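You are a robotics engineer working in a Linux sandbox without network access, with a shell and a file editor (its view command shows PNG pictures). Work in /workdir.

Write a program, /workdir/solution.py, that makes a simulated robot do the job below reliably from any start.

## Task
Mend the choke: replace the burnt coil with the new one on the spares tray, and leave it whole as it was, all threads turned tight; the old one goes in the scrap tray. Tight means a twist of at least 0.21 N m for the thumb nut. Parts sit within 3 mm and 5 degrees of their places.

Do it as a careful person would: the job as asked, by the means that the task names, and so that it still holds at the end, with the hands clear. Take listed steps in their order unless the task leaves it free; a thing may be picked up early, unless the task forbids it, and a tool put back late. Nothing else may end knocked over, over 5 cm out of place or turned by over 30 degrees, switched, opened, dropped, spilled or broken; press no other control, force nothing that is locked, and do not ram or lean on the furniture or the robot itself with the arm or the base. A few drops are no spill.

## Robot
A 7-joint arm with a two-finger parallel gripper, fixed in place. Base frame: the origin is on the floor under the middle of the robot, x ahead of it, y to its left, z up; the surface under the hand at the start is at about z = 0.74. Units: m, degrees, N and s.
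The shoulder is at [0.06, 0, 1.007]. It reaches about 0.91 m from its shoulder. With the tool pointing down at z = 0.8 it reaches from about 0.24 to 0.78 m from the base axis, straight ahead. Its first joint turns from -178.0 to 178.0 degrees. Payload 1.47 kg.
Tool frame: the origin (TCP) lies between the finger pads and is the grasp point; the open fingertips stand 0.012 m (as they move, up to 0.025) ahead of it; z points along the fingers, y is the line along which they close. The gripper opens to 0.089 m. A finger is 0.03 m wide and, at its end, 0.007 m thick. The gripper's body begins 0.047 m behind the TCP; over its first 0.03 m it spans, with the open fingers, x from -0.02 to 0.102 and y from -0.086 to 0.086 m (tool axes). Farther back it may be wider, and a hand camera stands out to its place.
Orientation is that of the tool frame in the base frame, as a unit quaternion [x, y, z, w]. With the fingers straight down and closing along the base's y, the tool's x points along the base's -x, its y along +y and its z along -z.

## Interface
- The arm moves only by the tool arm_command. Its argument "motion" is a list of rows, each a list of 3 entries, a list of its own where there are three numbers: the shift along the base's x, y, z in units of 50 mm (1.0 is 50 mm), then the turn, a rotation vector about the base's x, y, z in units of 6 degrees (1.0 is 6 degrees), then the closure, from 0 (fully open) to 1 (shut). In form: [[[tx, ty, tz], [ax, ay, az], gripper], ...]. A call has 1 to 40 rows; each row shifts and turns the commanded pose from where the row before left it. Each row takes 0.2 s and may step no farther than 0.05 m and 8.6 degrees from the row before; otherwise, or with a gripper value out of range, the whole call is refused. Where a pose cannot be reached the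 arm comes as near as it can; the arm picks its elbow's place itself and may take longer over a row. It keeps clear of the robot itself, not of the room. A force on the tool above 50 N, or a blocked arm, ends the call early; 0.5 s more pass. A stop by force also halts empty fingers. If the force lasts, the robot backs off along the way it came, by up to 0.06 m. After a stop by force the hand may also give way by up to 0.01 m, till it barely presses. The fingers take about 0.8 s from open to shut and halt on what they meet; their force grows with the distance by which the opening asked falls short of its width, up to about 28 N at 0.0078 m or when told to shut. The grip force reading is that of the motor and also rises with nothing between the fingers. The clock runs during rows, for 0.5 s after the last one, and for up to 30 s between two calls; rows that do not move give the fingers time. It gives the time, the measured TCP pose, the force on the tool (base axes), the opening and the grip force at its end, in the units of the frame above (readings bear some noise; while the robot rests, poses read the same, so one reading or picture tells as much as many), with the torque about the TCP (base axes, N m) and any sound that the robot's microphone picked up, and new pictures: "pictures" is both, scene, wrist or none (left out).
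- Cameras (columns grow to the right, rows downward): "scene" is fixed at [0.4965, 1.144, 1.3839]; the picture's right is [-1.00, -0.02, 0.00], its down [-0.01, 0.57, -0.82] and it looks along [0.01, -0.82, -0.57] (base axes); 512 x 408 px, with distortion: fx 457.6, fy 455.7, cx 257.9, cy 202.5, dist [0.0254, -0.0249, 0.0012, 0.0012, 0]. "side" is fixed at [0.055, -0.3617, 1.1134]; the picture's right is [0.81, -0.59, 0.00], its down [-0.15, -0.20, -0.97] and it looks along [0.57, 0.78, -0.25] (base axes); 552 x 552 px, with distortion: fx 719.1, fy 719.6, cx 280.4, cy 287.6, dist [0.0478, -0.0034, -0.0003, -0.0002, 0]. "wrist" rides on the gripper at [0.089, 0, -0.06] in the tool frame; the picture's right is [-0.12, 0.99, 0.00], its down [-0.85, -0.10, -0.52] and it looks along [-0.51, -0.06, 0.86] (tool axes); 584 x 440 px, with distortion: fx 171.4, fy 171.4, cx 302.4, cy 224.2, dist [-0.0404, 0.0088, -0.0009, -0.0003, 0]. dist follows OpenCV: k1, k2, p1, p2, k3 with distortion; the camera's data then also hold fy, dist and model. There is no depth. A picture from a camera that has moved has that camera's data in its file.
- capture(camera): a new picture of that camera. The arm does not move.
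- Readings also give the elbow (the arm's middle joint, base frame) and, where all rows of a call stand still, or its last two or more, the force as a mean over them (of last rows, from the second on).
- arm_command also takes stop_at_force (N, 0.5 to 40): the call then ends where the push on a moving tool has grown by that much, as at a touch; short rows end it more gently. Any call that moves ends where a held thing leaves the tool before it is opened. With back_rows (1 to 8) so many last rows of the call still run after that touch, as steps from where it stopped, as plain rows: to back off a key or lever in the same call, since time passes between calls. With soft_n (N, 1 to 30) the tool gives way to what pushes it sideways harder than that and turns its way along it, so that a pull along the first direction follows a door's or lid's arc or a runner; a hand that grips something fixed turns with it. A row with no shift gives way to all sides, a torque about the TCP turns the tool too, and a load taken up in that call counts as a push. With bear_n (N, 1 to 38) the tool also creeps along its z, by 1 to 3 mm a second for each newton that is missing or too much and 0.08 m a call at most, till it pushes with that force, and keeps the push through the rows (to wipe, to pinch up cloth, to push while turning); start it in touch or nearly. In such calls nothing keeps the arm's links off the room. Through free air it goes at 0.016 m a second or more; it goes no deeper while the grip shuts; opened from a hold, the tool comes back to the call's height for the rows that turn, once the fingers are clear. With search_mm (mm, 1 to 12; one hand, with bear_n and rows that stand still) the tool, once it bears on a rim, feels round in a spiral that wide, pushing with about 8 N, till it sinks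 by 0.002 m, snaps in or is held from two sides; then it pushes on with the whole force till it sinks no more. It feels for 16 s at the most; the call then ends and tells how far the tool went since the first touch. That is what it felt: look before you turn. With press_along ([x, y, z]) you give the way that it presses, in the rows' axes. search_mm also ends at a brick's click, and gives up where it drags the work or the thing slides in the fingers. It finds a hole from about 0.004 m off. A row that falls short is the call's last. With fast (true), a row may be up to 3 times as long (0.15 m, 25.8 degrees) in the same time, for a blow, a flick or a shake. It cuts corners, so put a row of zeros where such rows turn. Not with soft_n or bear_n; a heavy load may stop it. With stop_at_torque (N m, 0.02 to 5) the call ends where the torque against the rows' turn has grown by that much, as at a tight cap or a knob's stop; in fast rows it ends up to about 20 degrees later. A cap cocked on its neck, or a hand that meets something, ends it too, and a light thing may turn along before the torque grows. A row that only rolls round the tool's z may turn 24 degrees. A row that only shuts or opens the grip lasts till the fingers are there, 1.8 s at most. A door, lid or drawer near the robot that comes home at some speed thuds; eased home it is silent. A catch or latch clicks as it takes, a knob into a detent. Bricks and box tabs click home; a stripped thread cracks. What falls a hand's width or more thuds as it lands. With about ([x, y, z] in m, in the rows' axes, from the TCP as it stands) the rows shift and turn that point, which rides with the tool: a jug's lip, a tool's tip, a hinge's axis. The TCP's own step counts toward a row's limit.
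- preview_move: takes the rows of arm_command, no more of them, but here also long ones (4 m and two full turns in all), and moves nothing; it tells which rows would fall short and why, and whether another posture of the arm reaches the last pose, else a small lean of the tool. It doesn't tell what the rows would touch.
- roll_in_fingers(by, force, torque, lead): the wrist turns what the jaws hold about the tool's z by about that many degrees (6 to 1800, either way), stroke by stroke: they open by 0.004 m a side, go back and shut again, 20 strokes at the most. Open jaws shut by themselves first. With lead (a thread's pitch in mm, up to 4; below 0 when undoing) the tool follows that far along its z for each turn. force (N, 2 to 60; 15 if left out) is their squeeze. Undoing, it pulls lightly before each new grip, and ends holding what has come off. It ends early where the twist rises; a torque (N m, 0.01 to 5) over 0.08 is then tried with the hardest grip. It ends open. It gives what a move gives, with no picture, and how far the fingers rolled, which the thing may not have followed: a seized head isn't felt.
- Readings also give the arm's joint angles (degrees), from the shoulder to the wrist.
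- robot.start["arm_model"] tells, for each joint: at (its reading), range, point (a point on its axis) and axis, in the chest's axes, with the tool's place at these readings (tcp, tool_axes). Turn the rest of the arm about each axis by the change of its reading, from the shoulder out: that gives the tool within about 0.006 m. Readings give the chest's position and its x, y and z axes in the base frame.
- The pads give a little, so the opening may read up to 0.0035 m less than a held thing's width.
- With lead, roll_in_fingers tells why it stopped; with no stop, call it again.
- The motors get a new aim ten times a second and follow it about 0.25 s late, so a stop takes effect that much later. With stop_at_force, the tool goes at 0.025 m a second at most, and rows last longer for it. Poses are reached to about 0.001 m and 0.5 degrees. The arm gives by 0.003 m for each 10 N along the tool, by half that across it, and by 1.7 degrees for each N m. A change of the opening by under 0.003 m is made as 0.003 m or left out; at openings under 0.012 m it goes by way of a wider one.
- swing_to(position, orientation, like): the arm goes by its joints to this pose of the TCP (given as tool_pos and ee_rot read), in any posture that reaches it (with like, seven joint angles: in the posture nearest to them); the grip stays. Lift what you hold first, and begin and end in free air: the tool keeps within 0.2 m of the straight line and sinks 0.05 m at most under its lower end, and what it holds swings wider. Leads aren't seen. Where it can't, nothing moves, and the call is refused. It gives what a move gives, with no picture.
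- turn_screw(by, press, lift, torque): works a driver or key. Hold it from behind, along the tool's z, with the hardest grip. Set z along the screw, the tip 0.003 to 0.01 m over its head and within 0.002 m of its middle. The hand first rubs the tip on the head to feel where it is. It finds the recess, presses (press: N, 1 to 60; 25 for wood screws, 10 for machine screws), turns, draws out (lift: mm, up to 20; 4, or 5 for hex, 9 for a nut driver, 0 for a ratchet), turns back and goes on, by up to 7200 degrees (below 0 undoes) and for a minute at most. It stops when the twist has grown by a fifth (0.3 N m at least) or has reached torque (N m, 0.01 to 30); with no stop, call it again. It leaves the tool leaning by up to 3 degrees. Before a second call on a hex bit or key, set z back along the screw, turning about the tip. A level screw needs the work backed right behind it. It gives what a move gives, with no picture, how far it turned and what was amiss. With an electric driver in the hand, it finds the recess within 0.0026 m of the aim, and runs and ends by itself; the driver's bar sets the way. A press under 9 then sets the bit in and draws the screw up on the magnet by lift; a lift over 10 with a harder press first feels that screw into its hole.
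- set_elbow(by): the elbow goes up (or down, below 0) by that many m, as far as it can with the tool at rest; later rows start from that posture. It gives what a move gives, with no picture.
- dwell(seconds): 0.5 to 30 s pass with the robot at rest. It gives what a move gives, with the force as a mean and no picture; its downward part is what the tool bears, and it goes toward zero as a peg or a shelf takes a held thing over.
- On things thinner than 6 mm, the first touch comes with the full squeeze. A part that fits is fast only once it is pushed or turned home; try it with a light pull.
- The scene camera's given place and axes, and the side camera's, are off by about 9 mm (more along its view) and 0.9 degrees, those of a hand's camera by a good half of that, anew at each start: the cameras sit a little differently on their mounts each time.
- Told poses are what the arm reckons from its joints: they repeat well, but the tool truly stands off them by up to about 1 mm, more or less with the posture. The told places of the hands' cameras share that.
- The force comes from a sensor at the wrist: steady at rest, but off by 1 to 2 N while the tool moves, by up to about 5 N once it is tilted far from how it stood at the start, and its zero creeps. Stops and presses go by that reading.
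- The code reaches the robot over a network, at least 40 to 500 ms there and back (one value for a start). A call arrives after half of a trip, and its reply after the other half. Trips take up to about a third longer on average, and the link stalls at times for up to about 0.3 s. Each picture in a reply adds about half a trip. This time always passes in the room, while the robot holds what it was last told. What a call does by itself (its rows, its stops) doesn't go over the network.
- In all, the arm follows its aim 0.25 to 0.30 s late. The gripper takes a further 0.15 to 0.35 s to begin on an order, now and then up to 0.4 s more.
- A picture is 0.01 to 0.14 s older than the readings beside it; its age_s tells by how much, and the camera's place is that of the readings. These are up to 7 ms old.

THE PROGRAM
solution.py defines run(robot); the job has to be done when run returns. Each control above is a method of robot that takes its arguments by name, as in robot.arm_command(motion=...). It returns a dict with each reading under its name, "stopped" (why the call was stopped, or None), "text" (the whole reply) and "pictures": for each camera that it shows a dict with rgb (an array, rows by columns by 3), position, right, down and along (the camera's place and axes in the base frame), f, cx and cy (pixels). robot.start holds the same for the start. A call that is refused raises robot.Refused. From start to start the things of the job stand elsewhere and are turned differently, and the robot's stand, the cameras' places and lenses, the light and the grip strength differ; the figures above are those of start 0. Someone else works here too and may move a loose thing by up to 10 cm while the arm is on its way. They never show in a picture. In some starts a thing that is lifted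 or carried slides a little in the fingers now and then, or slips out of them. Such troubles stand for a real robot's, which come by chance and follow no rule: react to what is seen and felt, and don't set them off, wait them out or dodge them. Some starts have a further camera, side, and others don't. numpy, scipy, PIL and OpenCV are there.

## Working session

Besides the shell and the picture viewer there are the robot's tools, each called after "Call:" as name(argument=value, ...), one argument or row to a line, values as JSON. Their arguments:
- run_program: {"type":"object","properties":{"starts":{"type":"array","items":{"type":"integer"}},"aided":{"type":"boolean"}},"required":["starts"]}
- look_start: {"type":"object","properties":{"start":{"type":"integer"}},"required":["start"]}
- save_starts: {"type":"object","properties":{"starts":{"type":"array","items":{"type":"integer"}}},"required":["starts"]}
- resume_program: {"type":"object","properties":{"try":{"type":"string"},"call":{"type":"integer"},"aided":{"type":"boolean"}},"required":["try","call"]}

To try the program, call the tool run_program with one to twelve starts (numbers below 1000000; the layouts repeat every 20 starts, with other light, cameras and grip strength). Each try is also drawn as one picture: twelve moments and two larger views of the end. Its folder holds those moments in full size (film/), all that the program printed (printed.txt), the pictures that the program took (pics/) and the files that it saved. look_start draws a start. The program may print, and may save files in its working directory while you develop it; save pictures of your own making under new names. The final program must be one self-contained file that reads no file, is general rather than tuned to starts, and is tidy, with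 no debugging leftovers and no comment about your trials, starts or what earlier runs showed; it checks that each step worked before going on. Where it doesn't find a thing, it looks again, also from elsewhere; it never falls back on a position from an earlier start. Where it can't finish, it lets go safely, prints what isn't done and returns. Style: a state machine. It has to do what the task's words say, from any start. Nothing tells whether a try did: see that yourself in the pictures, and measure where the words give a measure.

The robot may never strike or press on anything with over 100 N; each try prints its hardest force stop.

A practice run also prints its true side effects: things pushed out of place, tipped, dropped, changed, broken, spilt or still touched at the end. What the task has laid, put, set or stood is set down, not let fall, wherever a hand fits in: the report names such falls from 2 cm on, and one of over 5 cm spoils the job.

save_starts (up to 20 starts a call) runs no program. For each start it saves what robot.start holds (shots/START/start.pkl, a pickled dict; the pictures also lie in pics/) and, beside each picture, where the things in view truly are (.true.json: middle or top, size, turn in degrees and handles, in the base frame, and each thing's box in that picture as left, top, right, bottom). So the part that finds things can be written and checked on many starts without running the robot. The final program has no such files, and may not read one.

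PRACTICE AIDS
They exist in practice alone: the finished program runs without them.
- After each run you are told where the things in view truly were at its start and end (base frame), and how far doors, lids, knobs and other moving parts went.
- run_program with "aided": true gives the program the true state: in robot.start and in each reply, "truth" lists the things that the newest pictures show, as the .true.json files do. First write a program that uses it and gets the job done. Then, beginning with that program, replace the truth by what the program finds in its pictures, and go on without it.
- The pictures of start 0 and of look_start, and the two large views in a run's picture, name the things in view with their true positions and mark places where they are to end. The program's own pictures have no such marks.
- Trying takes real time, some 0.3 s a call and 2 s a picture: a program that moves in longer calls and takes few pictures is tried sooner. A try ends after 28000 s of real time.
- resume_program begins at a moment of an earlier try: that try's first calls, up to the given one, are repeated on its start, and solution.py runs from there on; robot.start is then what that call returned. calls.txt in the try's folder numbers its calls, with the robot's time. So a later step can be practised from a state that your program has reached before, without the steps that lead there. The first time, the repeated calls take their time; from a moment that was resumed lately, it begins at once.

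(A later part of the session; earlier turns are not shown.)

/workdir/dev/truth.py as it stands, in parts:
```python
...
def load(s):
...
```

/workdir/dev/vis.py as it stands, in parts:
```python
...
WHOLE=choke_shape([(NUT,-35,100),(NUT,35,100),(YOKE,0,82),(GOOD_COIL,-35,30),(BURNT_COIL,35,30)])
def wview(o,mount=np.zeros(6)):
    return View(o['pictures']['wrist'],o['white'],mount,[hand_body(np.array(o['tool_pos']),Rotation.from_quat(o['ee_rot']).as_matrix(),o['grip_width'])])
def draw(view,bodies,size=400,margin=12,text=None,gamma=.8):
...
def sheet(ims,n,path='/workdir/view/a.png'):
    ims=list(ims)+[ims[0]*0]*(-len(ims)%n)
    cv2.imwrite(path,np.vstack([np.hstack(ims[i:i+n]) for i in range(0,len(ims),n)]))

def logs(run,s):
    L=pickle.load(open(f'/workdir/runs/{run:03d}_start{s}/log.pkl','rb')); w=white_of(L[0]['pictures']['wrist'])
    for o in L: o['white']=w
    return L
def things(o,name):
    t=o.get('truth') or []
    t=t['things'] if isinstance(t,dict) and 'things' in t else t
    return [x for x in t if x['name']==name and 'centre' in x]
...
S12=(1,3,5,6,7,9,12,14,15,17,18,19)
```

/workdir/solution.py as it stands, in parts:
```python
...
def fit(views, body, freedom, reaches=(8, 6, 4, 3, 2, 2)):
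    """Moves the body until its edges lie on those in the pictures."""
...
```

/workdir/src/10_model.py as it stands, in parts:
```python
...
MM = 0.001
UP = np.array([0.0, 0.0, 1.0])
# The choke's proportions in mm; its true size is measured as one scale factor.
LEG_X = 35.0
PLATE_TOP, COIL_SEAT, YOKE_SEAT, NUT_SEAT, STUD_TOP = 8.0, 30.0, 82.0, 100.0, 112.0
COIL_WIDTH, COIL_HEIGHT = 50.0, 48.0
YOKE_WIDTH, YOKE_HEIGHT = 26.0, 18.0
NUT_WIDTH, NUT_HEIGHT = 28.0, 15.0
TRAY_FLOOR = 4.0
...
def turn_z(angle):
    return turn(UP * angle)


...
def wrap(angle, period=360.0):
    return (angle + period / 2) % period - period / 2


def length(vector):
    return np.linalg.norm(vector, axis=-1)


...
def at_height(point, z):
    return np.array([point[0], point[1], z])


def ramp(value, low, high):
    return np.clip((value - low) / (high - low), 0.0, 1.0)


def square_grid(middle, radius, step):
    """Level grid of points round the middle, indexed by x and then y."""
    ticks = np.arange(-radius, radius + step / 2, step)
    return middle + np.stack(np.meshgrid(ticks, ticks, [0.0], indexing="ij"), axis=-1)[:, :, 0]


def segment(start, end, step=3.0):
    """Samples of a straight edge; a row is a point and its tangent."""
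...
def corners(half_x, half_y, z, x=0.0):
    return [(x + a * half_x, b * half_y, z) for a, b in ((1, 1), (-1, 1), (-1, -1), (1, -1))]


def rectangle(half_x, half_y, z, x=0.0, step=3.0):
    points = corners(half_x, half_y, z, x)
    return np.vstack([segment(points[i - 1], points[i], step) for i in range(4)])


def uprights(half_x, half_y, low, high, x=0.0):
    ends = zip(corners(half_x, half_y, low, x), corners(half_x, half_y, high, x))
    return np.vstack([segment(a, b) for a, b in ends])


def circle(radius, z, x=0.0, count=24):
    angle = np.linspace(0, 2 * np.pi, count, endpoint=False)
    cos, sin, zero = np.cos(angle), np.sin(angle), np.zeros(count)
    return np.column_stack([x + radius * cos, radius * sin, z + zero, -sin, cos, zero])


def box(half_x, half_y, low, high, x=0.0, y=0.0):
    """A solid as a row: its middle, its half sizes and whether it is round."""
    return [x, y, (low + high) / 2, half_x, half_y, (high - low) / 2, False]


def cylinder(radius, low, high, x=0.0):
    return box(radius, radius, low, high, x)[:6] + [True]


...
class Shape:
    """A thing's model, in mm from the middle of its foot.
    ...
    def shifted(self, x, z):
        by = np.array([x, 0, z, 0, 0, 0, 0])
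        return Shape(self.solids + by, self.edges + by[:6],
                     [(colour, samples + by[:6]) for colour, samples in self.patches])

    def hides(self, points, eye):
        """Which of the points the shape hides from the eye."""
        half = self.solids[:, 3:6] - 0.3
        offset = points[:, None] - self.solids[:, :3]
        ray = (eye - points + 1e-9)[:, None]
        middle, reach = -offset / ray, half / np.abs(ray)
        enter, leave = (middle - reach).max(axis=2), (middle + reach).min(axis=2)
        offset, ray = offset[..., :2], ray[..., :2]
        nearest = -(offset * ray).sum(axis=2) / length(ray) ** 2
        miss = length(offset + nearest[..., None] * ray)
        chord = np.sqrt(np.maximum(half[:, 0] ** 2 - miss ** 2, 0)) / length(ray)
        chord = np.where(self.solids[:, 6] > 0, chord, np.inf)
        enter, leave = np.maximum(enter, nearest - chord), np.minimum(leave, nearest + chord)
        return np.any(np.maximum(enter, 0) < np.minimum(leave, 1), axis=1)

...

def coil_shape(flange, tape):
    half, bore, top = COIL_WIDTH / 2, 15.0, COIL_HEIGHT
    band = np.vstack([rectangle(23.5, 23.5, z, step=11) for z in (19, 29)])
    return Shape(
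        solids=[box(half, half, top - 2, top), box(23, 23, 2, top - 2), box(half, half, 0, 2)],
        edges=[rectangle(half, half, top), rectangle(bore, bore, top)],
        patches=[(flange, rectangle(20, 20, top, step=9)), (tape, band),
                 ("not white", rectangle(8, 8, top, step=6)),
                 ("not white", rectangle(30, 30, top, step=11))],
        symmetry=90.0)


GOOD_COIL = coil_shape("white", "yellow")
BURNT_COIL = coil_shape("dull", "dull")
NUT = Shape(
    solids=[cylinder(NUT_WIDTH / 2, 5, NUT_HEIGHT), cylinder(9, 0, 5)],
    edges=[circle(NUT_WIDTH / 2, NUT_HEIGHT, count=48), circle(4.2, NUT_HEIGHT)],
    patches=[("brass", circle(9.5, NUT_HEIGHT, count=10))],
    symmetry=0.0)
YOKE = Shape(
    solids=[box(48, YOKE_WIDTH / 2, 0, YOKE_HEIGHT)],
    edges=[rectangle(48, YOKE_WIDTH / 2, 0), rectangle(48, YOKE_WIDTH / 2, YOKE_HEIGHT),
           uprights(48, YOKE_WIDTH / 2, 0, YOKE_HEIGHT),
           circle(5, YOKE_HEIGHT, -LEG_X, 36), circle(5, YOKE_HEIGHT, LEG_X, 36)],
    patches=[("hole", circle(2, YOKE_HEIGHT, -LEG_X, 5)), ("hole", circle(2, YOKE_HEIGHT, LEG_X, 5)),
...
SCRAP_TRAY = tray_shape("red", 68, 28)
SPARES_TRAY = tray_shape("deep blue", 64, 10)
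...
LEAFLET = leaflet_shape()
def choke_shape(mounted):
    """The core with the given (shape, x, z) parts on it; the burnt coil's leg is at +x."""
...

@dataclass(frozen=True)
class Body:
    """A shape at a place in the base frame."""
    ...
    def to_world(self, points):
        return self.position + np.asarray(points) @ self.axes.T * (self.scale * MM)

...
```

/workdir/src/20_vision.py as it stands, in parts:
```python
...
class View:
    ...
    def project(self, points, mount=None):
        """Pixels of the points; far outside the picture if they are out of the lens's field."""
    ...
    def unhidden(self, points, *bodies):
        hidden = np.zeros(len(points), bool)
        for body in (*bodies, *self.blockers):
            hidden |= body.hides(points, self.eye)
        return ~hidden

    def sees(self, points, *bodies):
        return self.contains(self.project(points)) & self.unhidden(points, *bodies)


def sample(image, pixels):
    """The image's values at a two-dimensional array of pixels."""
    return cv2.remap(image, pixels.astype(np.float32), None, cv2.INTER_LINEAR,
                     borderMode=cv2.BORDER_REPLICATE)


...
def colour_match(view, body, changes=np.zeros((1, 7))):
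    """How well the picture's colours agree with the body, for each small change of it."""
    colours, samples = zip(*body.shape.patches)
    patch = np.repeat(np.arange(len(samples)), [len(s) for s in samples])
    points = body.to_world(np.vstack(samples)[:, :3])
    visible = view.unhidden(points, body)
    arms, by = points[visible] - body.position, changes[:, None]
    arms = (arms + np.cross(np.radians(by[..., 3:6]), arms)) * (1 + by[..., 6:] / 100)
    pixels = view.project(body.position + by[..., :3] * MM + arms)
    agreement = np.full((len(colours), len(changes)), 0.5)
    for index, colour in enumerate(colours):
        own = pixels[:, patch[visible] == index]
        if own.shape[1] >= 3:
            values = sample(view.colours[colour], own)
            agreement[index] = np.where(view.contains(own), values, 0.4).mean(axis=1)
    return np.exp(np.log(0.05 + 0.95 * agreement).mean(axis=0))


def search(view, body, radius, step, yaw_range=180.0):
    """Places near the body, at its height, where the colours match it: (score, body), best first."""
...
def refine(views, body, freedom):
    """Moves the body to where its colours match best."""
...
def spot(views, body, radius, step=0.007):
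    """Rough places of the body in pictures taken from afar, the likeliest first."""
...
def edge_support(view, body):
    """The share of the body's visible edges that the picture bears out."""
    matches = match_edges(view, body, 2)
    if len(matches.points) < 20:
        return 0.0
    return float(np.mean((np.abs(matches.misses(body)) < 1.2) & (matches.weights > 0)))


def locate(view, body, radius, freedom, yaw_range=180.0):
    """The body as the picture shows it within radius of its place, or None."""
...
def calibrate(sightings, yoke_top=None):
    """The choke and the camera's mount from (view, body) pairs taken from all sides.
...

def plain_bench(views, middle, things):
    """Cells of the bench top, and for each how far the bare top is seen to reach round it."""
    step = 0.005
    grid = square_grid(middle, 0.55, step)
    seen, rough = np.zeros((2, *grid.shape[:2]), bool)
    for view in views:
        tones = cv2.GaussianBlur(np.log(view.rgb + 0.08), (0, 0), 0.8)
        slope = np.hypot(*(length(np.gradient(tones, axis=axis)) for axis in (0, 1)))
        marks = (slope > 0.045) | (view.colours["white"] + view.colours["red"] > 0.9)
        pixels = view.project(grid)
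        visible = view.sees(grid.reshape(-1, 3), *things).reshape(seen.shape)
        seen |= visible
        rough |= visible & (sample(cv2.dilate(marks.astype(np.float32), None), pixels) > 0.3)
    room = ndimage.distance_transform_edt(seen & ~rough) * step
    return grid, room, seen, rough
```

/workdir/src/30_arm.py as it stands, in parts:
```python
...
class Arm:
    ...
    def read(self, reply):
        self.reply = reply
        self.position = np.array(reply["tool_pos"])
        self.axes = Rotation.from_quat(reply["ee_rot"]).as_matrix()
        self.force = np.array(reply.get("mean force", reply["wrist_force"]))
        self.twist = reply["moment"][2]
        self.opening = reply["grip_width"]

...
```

View /workdir/view/a.png

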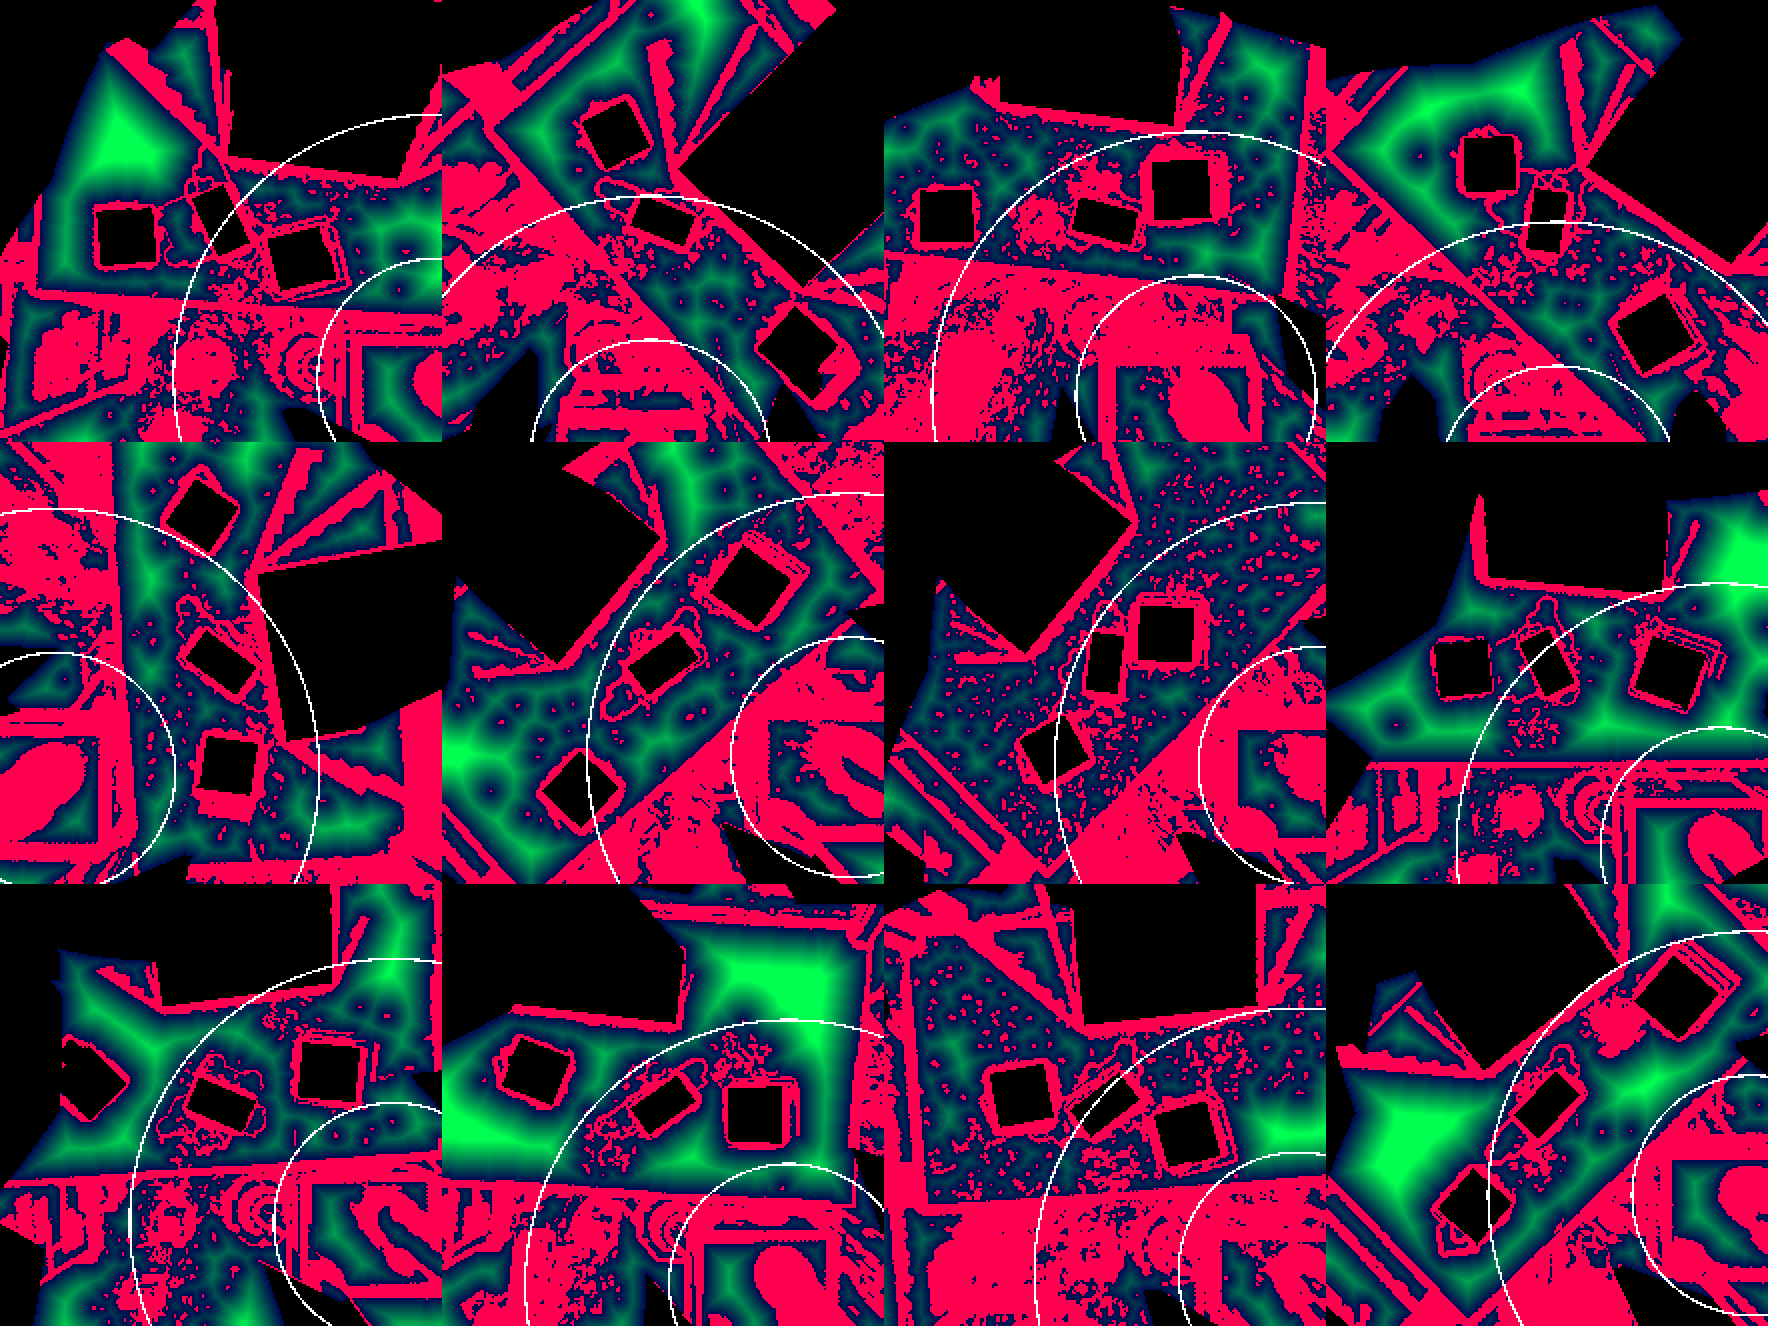

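```bash
cd /workdir && python - <<'E'
s=open('src/20_vision.py').read()
a=s.index('def plain_bench')
s=s[:a]+'''def bench_top(views, things):
    """The stretch of the bench from its front edge to the things on it, as a slab."""
    feet = np.vstack([thing.footprint() for thing in things])
    middle, radius, step = feet.mean(axis=0), 0.7, 0.005
    grid = square_grid(middle, radius, step)
    plans = []
    for view in views:
        plan = np.log(sample(view.rgb, view.project(grid)) + 0.08)
        plan[~view.sees(grid.reshape(-1, 3)).reshape(grid.shape[:2])] = np.nan
        plans.append(plan)
    edges = []
    for angle in np.arange(0.0, 360.0, 0.5):
        axes = turn_z(angle)
        low, high = ((feet - middle) @ axes).min(axis=0), ((feet - middle) @ axes).max(axis=0)
        depths = np.arange(high[0] - 0.02, -middle @ axes[:, 0] - 0.1, step)
        if len(depths) < 10:
            continue
        lines = np.stack(np.meshgrid(depths, np.linspace(low[1], high[1], 40)), axis=-1)
        cells = (lines @ axes[:2, :2].T + radius) / step
        tones = np.vstack([sample(plan, cells[..., ::-1]) for plan in plans])
        jumps = ramp(length(tones[:, 2:] - tones[:, :-2]), 0.1, 0.3)
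        scores = np.nansum(jumps, axis=0) / (np.isfinite(jumps).sum(axis=0) + 20)
        edges.append((scores.max(), angle, low, (depths[scores.argmax() + 1], high[1], 0.0)))
    score, angle, low, high = max(edges, key=lambda edge: edge[0], default=(0, 0, 0, 0))
    if score < 0.45:
        return None
    half = (high - low) / 2 / MM
    return Body(Shape([box(half[0], half[1], -30, 0)]),
                middle + turn_z(angle) @ (low + high) / 2, turn_z(angle))
'''
open('src/20_vision.py','w').write(s)
s=open('src/10_model.py').read()
s=s.replace('''    def hides(self, points, eye):
        return self.shape''','''    def footprint(self):
        x, y, _, half_x, half_y = self.shape.solids[0, :5]
        return self.to_world(np.add(corners(half_x, half_y, 0), (x, y, 0)))

    def hides(self, points, eye):
        return self.shape''')
open('src/10_model.py','w').write(s)
E
cd dev; sed -i 's/^    if score < 0.45:/    print("   edge",round(score,2),round(max([e[0] for e in edges if abs(wrap(e[1]-angle))>6]),2)) #DBG\n&/' ../src/20_vision.py; cat > t4.py <<'E'
from vis import *
cal=pickle.load(open('cal12.pkl','rb')); ims=[]
for s in S12:
    L=logs(12,s); p,ax,sc,m=cal[s]; V=[wview(o,m) for o in L[1:4]]; C=Body(WHOLE,p,ax,sc)
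    B=[spot(V[:3],Body(sh,p),.6,st)[0] for sh,st in ((LEAFLET,.012),(SCRAP_TRAY,.007),(SPARES_TRAY,.007))]
    t=time.time(); b=bench_top(V,B+[C]); print(s,b.yaw,b.shape.solids[0,3:5],time.time()-t)
    b.shape.edges=rectangle(*b.shape.solids[0,3:5],0,step=8); ims.append(draw(V[1],b,360))
sheet(ims,4)
E
python t4.py; sed -i '/#DBG/d' ../src/*.py
```

```text
   edge 0.77 0.33
1 176.0 [279.3026 375.5528] 0.43141889572143555
   edge 0.68 0.29
3 131.5 [257.3942 420.8264] 0.3831751346588135
   edge 0.82 0.4
5 173.5 [300.4658 363.0087] 0.3635597229003906
   edge 0.78 0.29
6 137.0 [334.5794 380.9021] 0.38428378105163574
   edge 0.63 0.31
7 94.0 [292.846  395.9177] 0.36940622329711914
   edge 0.69 0.32
9 -138.5 [322.7834 405.0736] 0.3596463203430176
   edge 0.65 0.36
12 -134.50000000000003 [321.7188 309.5451] 0.38512444496154785
   edge 0.73 0.29
14 179.5 [324.7601 337.1959] 0.3915722370147705
   edge 0.77 0.37
15 -175.50000000000003 [314.5858 383.1945] 0.3874337673187256
   edge 0.78 0.34
17 176.0 [317.2434 353.8384] 0.38644838333129883
   edge 0.78 0.31
18 -176.00000000000003 [317.2111 337.5652] 0.38996386528015137
   edge 0.77 0.28
19 -136.0 [306.5252 432.9043] 0.3744678497314453
```

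View /workdir/view/a.png

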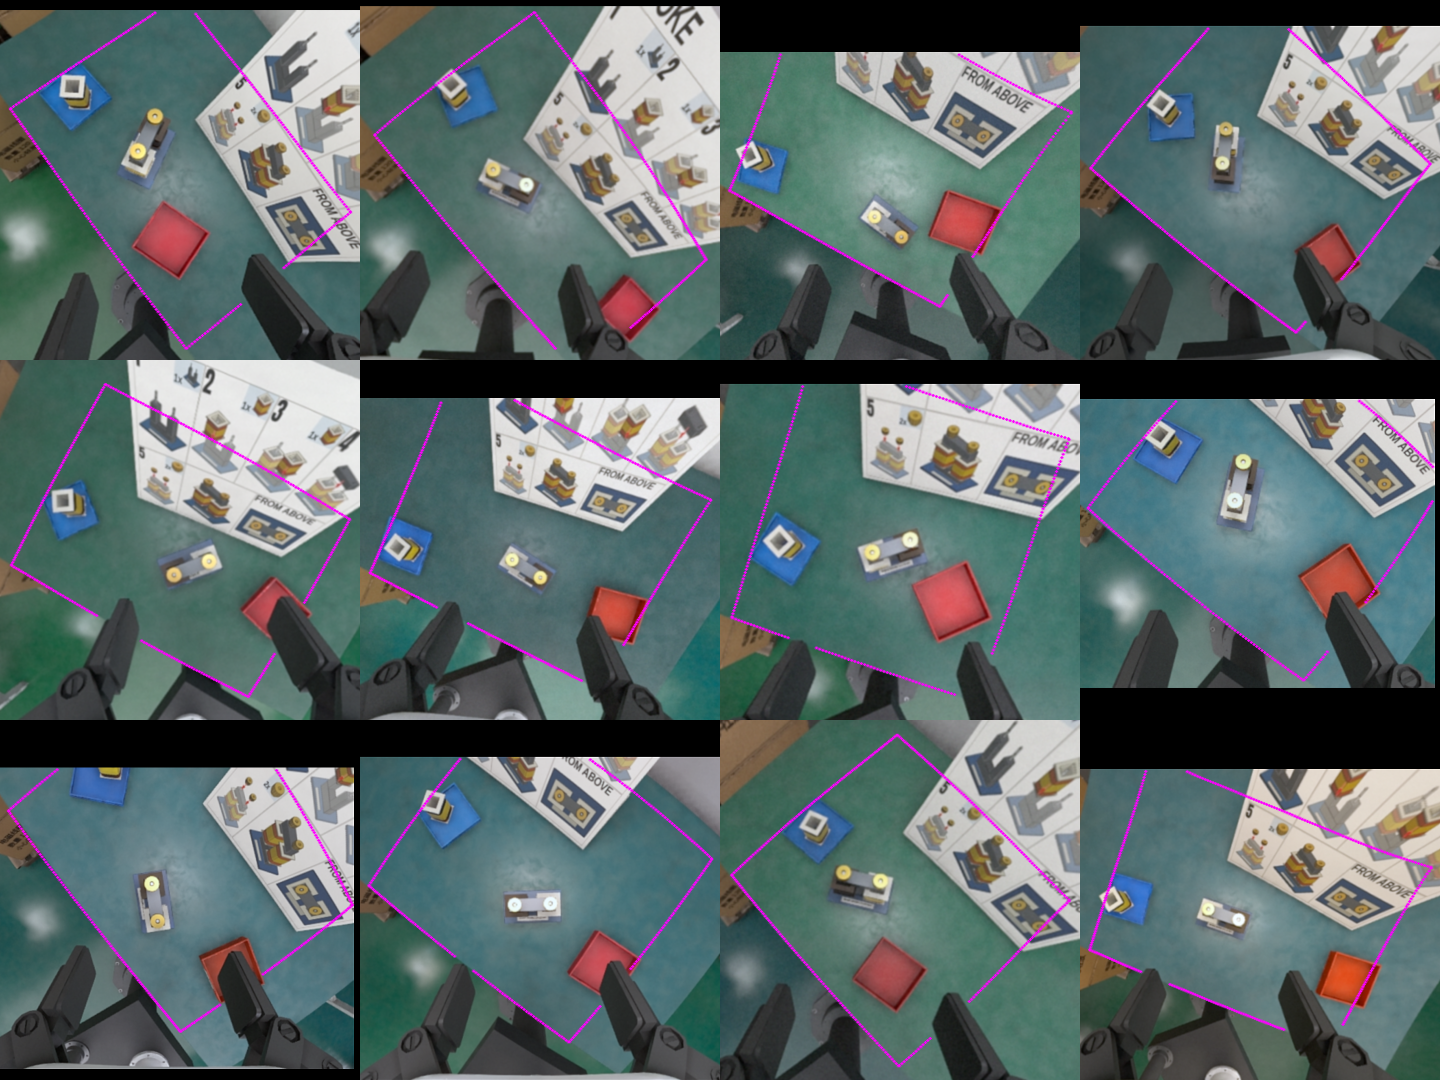

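```bash
cd /workdir/dev
cat > t5.py <<'E'
from vis import *
cal=pickle.load(open('cal12.pkl','rb')); ims=[]
for s in S12:
    L=logs(12,s); p,ax,sc,m=cal[s]; out=[]
    n=[x for x in things(L[0],'coil') if length(x['centre']-p)>.15][0]
    for i in (12,13):
        v=wview(L[i],m); b=locate(v,Body(GOOD_COIL,at_height(n['centre'],p[2]+.004)+[.03,.03,0],scale=sc),.12,(4,4,0,0,0,8,2))
        out.append('NONE' if b is None else '%s %.1f %.3f %.2f/%.2f'%(((b.position-n['centre'])[:2]*1000).round(1),wrap(b.yaw-n['yaw'],90),b.scale/sc,colour_match(v,b)[0],edge_support(v,b)))
    print(s,*out)
    if s in (9,14): ims.append(draw(v,b))
L=logs(2,0); S=[]
for o in L[2:11]:
    v=wview(o); S.append((v,locate(v,Body(WHOLE,np.array([.6,.36,.74])),.05,(6,6,0,0,0,8,10))))
C,m=calibrate([x for x in S if x[1]],.8458); print(C.position,C.yaw,C.scale,m); w=L[0]['white']
L=pickle.load(open('/workdir/runs/006_start0/log.pkl','rb'))
for o in L: o['white']=w
Y,G,B=(YOKE,0,82),(GOOD_COIL,-35,30),(BURNT_COIL,35,30)
F=(4,4,0,0,0,6,2)
def t(i,b,r=.1,yr=180,F=F):
    v=wview(L[i],m); t0=time.time(); f=locate(v,b,r,F,yr)
    if f is None: print(i,'NONE',[round(x[0],2) for x in search(v,b,r,.003,yr)]); f=b
    print(i,f.position,'%.1f %.1f %.3f %.2f/%.2f %.1fs'%(f.yaw,f.tilt,f.scale,colour_match(v,f)[0],edge_support(v,f),time.time()-t0)); ims.append(draw(v,f)); return f
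t(8,replace(C,shape=choke_shape([Y,G,B]))); t(19,replace(C,shape=choke_shape([G,B])))
t(3,Body(NUT,np.array([.47,.33,C.position[2]]),scale=C.scale),.03); t(16,Body(YOKE,np.array([.5,.47,C.position[2]]),scale=C.scale))
t(10,replace(C,shape=YOKE,position=C.to_world((0,0,82))),.01,5)
t(11,replace(C,shape=YOKE,position=C.to_world((0,0,82))+UP*.0458),.01,5,(3,3,3,3,3,3,0))
t(22,replace(C,shape=BURNT_COIL,position=C.to_world((35,0,30))),.01,5)
t(24,replace(C,shape=BURNT_COIL,position=C.to_world((35,0,30))+np.array(L[24]['tool_pos'])-L[22]['tool_pos']),.01,5,(3,3,3,3,3,3,0))
print(C.to_world((35,0,30)),C.to_world((35,0,30))+np.array(L[24]['tool_pos'])-L[22]['tool_pos'])
sheet(ims,5)
E
python t5.py
```

```text
1 NONE [ 0.  -0.6] 0.4 1.008 0.85/0.99
3 NONE [-0.7 -0.5] -0.7 1.009 0.85/0.90
5 [-0.6  0.4] 0.7 1.008 0.85/0.86 [-0.1  0.4] 0.6 1.012 0.83/0.91
6 NONE [-0.2 -0.3] -0.1 1.007 0.85/0.94
7 [-0.1  0.1] 0.0 1.014 0.85/0.95 NONE
9 [-0.   0.9] -0.1 1.012 0.85/0.99 NONETraceback (most recent call last):
  File "/workdir/dev/t5.py", line 10, in <module>
    if s in (9,14): ims.append(draw(v,b))
                               ~~~~^^^^^
  File "/workdir/dev/vis.py", line 14, in draw
    e=np.vstack([b.shape.edges,b.shape.loose_edges])
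                 ^^^^^^^
AttributeError: 'NoneType' object has no attribute 'shape'
```

View /workdir/view/a.png

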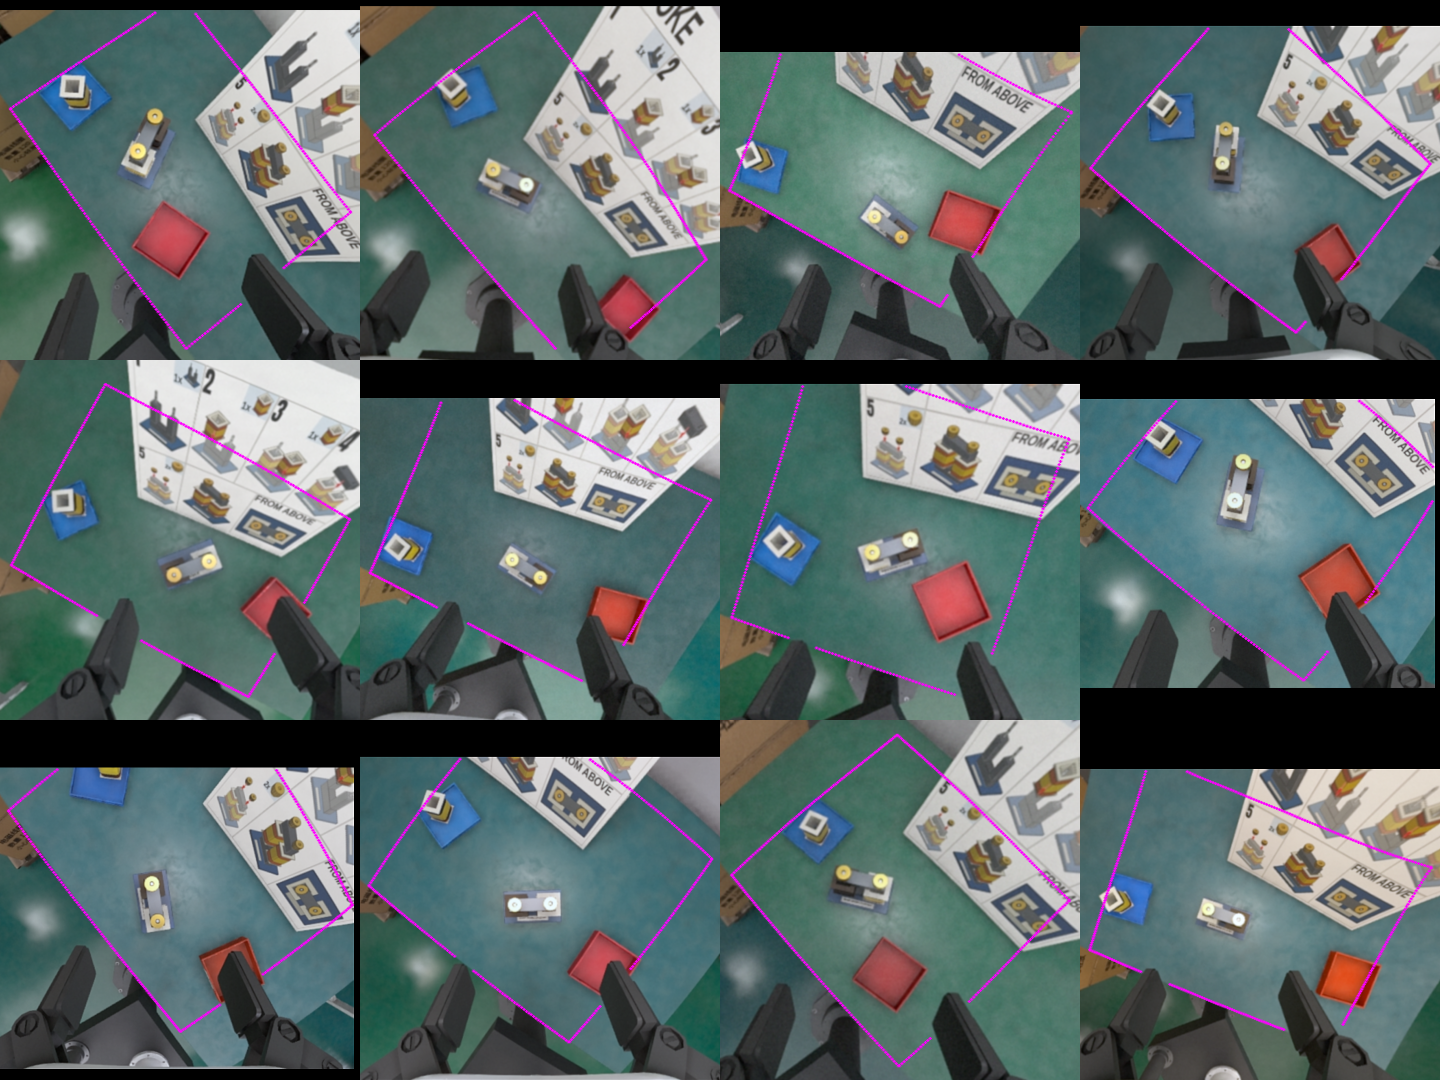

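```bash
cd /workdir/dev; cat >> vis.py <<'E'
def parts_score(v,b):
    out=[]
    for c,p in b.shape.patches:
        w=b.to_world(p[:,:3]); w=w[v.sees(w,b)]
        out.append('%s:%s'%(c,'%.2f'%sample(v.colours[c],v.project(w)[None]).mean() if len(w)>2 else '-'))
    return ' '.join(out)
def why(v,b,r,F,yr=180,n=2):
    R=[]
    for sc,t in search(v,b,r,.003,yr)[:n]:
        t2=refine([v],t,F); t3=fit([v],t2,F); R.append(t3)
        print('   cand %.2f'%sc,((t3.position-b.position)*1000).round(),'yaw %.0f %.0f %.0f sc %.3f'%(t.yaw,t2.yaw,t3.yaw,t3.scale/b.scale),'col %.2f edge %.2f'%(colour_match(v,t3)[0],edge_support(v,t3)),parts_score(v,t3))
    if not R: print('   no cand',parts_score(v,b))
    return R[0] if R else b
E
cat > t6.py <<'E'
from vis import *
cal=pickle.load(open('cal12.pkl','rb')); ims=[]
for s,i in ((1,12),(3,12),(6,12),(7,13),(9,13)):
    L=logs(12,s); p,ax,sc,m=cal[s]; out=[]
    n=[x for x in things(L[0],'coil') if length(x['centre']-p)>.15][0]; print(s,n['yaw'])
    v=wview(L[i],m); b=why(v,Body(GOOD_COIL,at_height(n['centre'],p[2]+.004),turn_z(n['yaw']),scale=sc),.12,(4,4,0,0,0,8,2))
    ims.append(draw(v,b,300))
sheet(ims,5)
E
python t6.py
```

```text
1 136.0
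   cand 0.57 [-14. -33.   0.] yaw 170 161 164 sc 1.015 col 0.58 edge 0.34 white:0.32 yellow:- not white:0.70 not white:0.87
   cand 0.52 [ 12. -93.   0.] yaw 125 120 125 sc 0.989 col 0.29 edge 0.42 white:0.21 yellow:0.00 not white:0.58 not white:0.92
3 -133.0
   cand 0.47 [-1.  0.  0.] yaw -133 -133 -134 sc 1.014 col 0.46 edge 0.97 white:1.00 yellow:0.00 not white:0.89 not white:0.99
6 -130.0
   cand 0.61 [-59. -52.   0.] yaw -141 -153 -159 sc 0.969 col 0.60 edge 0.43 white:0.26 yellow:- not white:0.99 not white:0.82
   cand 0.47 [-1.  0.  0.] yaw -130 -130 -130 sc 1.010 col 0.47 edge 0.94 white:1.00 yellow:0.00 not white:0.96 not white:0.99
7 126.0
   cand 0.85 [-0.  0.  0.] yaw 126 131 126 sc 1.007 col 0.47 edge 0.87 white:1.00 yellow:0.00 not white:1.00 not white:0.99
   cand 0.58 [33. 13. -0.] yaw 92 104 105 sc 0.984 col 0.62 edge 0.36 white:0.38 yellow:- not white:0.75 not white:0.89
9 118.0
   cand 0.67 [-10.  18.  -0.] yaw 118 124 118 sc 1.009 col 0.67 edge 0.57 white:0.38 yellow:- not white:0.99 not white:0.97
   cand 0.63 [17. 10. -0.] yaw 129 120 118 sc 1.008 col 0.37 edge 0.51 white:0.47 yellow:0.00 not white:0.81 not white:0.96
```

View /workdir/view/a.png

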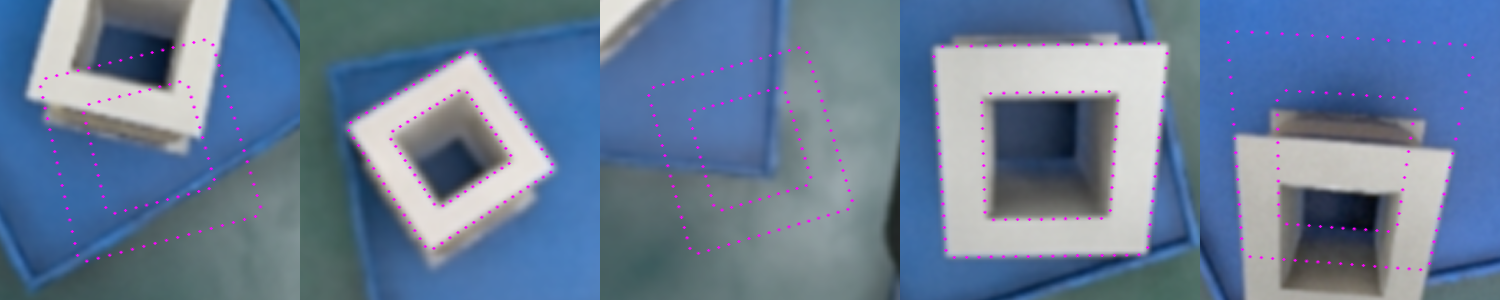

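```bash
cd /workdir && python - <<'E'
import re
s=open('src/10_model.py').read()
a=s.index('def coil_shape'); b=s.index('@dataclass(frozen=True)\nclass Body')
s=s[:a]+'''def level_patch(colour, samples):
    """A colour that is expected at the samples; a row becomes a point and its normal."""
    return colour, np.hstack([samples[:, :3], np.tile(UP, (len(samples), 1))])


def upright_patch(colour, samples):
    return colour, np.hstack([samples[:, :3], np.cross(samples[:, 3:], UP)])


def coil_shape(flange, tape):
    half, bore, top = COIL_WIDTH / 2, 14.8, COIL_HEIGHT
    band = np.vstack([rectangle(23.5, 23.5, z, step=11) for z in (19, 29)])
    return Shape(
        solids=[box(half, half, 0, 2), box(23, 23, 2, top - 2), box(half, half, top - 2, top)],
        edges=[rectangle(half, half, top), rectangle(bore, bore, top)],
        patches=[level_patch(flange, rectangle(20, 20, top, step=9)), upright_patch(tape, band),
                 level_patch("not white", rectangle(8, 8, top, step=6))],
        symmetry=90.0)


def tray_shape(colour, half, height):
    rim = half - 2
    return Shape(
        solids=[box(half, half, 0, TRAY_FLOOR)]
        + [box(2, half, 0, height, x=x) for x in (-rim, rim)]
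        + [box(half, 2, 0, height, y=y) for y in (-rim, rim)],
        patches=[level_patch(colour, rectangle(half - 10, half - 10, height, step=12)),
                 level_patch("not " + colour, rectangle(half + 12, half + 12, height / 2, step=12))],
        symmetry=90.0)


def leaflet_shape():
    """A card that leans back from the middle of its front edge."""
    def strip(colour, left, right):
        return level_patch(colour, segment((left, 6, 8), (right, 6, 8), step=10))

    return Shape(
        solids=[box(215, 97 * (1 - share), 0, 270 * share, y=100 + 97 * share)
                for share in np.linspace(0.05, 0.95, 10)],
        patches=[strip("white", -30, 30), strip("white", -190, 190),
                 strip("white", -210, -150), strip("not white", -280, -220),
                 strip("white", 150, 210), strip("not white", 220, 280),
                 level_patch("bench", segment((-190, -15, 0), (190, -15, 0), step=30))])


def choke_shape(mounted):
    """The core with the given (shape, x, z) parts on it; the burnt coil's leg is at +x."""
    parts = [(shape is NUT, shape.shifted(x, z))
             for shape, x, z in sorted(mounted, key=lambda item: (-item[2], item[1]))]
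    patches = [patch for _, part in parts for patch in part.patches
               if patch[0] not in ("hole", "not white")]
    return Shape(
        solids=[CORE.solids] + [part.solids for _, part in parts],
        edges=[CORE.edges] + [part.edges for firm, part in parts if firm],
        loose_edges=[part.edges for firm, part in parts if not firm],
        patches=patches + CORE.patches)


GOOD_COIL = coil_shape("white", "yellow")
BURNT_COIL = coil_shape("dull", "dull")
SCRAP_TRAY = tray_shape("red", 68, 28)
SPARES_TRAY = tray_shape("deep blue", 64, 10)
LEAFLET = leaflet_shape()

NUT = Shape(
    solids=[cylinder(NUT_WIDTH / 2, 5, NUT_HEIGHT), cylinder(9, 0, 5)],
    edges=[circle(NUT_WIDTH / 2, NUT_HEIGHT, count=48), circle(4.2, NUT_HEIGHT)],
    patches=[level_patch("brass", circle(9.5, NUT_HEIGHT, count=10))],
    symmetry=0.0)

YOKE = Shape(
    solids=[box(48, YOKE_WIDTH / 2, 0, YOKE_HEIGHT)],
    edges=[rectangle(48, YOKE_WIDTH / 2, z) for z in (0, YOKE_HEIGHT)]
    + [uprights(48, YOKE_WIDTH / 2, 0, YOKE_HEIGHT)]
    + [circle(5, YOKE_HEIGHT, x, 36) for x in LEGS],
    patches=[level_patch("hole", circle(2, YOKE_HEIGHT, x, 5)) for x in LEGS]
    + [level_patch("steel", rectangle(20, 7, YOKE_HEIGHT, step=8))],
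    symmetry=180.0)

CORE = Shape(
    solids=[box(75, 42, 0, PLATE_TOP), box(48, 13, PLATE_TOP, COIL_SEAT)]
    + [box(13, 13, COIL_SEAT, YOKE_SEAT, x) for x in LEGS]
    + [cylinder(4, YOKE_SEAT, STUD_TOP, x) for x in LEGS],
    edges=[rectangle(75, 42, PLATE_TOP, step=5)]
    + [rectangle(13, 13, YOKE_SEAT, x) for x in LEGS]
    + [uprights(13, 13, COIL_SEAT, YOKE_SEAT, x) for x in LEGS],
    patches=[level_patch("blue", rectangle(70, 37, PLATE_TOP, step=14)),
             level_patch("bench", rectangle(92, 58, 0, step=25))])


'''+s[b:]
s=s.replace("LEG_X = 35.0\n","LEGS = GOOD_LEG, BURNT_LEG = -35.0, 35.0\n")
open('src/10_model.py','w').write(s)
s=open('src/20_vision.py').read()
s=s.replace('''    points = body.to_world(np.vstack(samples)[:, :3])
    visible = view.unhidden(points, body)
''','''    points, normals = np.hsplit(np.vstack(samples), 2)
    points, normals = body.to_world(points), normals @ body.axes.T
    facing = ((view.eye - points) * normals).sum(axis=1) > 0.33 * length(view.eye - points)
    visible = facing & view.unhidden(points, body)
''')
open('src/20_vision.py','w').write(s)
E
cd dev; python t5.py
```

```text
1 [ 0.3 -1.1] 0.5 1.012 0.81/0.97 [ 0.  -0.6] 0.4 1.010 0.81/0.98
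3 [-0.6  0.4] -0.8 1.012 0.78/1.00 [-0.7 -0.4] -0.7 1.010 0.81/0.95
5 [-0.6  0.5] 0.7 1.009 0.81/0.92 [-0.1  0.4] 0.6 1.014 0.81/0.92
6 [-0.6  0.2] -0.1 1.009 0.80/1.00 [-0.2 -0.3] -0.1 1.008 0.81/0.96
7 [-0.1  0.1] 0.0 1.014 0.81/0.96 [-0.2  0.1] 0.1 1.008 0.81/0.87
9 [-0.   0.9] -0.1 1.014 0.81/1.00 [-0.2  0.4] -0.1 1.009 0.81/0.93
12 [0.5 0.1] -0.4 1.010 0.81/0.93 [0.6 0.2] -0.2 1.012 0.81/0.94
14 [-0.2  0. ] -0.0 1.010 0.80/0.93 [ 0.1 -0.2] 0.1 1.010 0.81/1.00
15 [-0.1  0.1] 0.5 1.013 0.80/0.98 [-0.2 -0.3] 0.5 1.007 0.81/0.95
17 [1.6 0.7] 0.0 1.018 0.80/1.00 [0.8 0.4] 0.2 1.013 0.81/0.98
18 [-1.1 -0.8] -0.5 1.012 0.81/0.96 [-0.9 -0.1] -0.4 1.007 0.81/1.00
19 [-0.3 -0.6] -0.5 1.007 0.81/0.99 NONE
[0.6075 0.3507 0.7421] -33.33646844716339 1.037200434878965 [-0.3598  2.1407  3.7405 -0.411   0.4784 -0.3798]
8 [0.6064 0.352  0.7421] -33.3 0.0 1.036 0.84/0.85 2.3s
19 [0.6089 0.349  0.7421] -33.2 0.0 1.038 0.93/0.75 0.7s
3 NONE [np.float64(1.0)]
3 [0.47   0.33   0.7421] 0.0 0.0 1.037 0.55/0.27 0.0s
16 [0.5024 0.4685 0.7421] -33.4 0.0 1.019 1.00/0.86 0.4s
10 NONE []
10 [0.6075 0.3507 0.8271] -33.3 0.0 1.037 0.22/0.55 0.0s
11 [0.6083 0.3513 0.8722] -32.9 1.0 1.037 1.00/0.91 0.0s
22 [0.6355 0.3339 0.7732] -34.4 0.0 1.009 0.99/0.67 0.0s
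24 [0.6374 0.3376 0.8756] -35.3 3.3 1.037 0.93/0.83 0.0s
[0.6378 0.3308 0.7732] [0.638  0.3324 0.8784]
```

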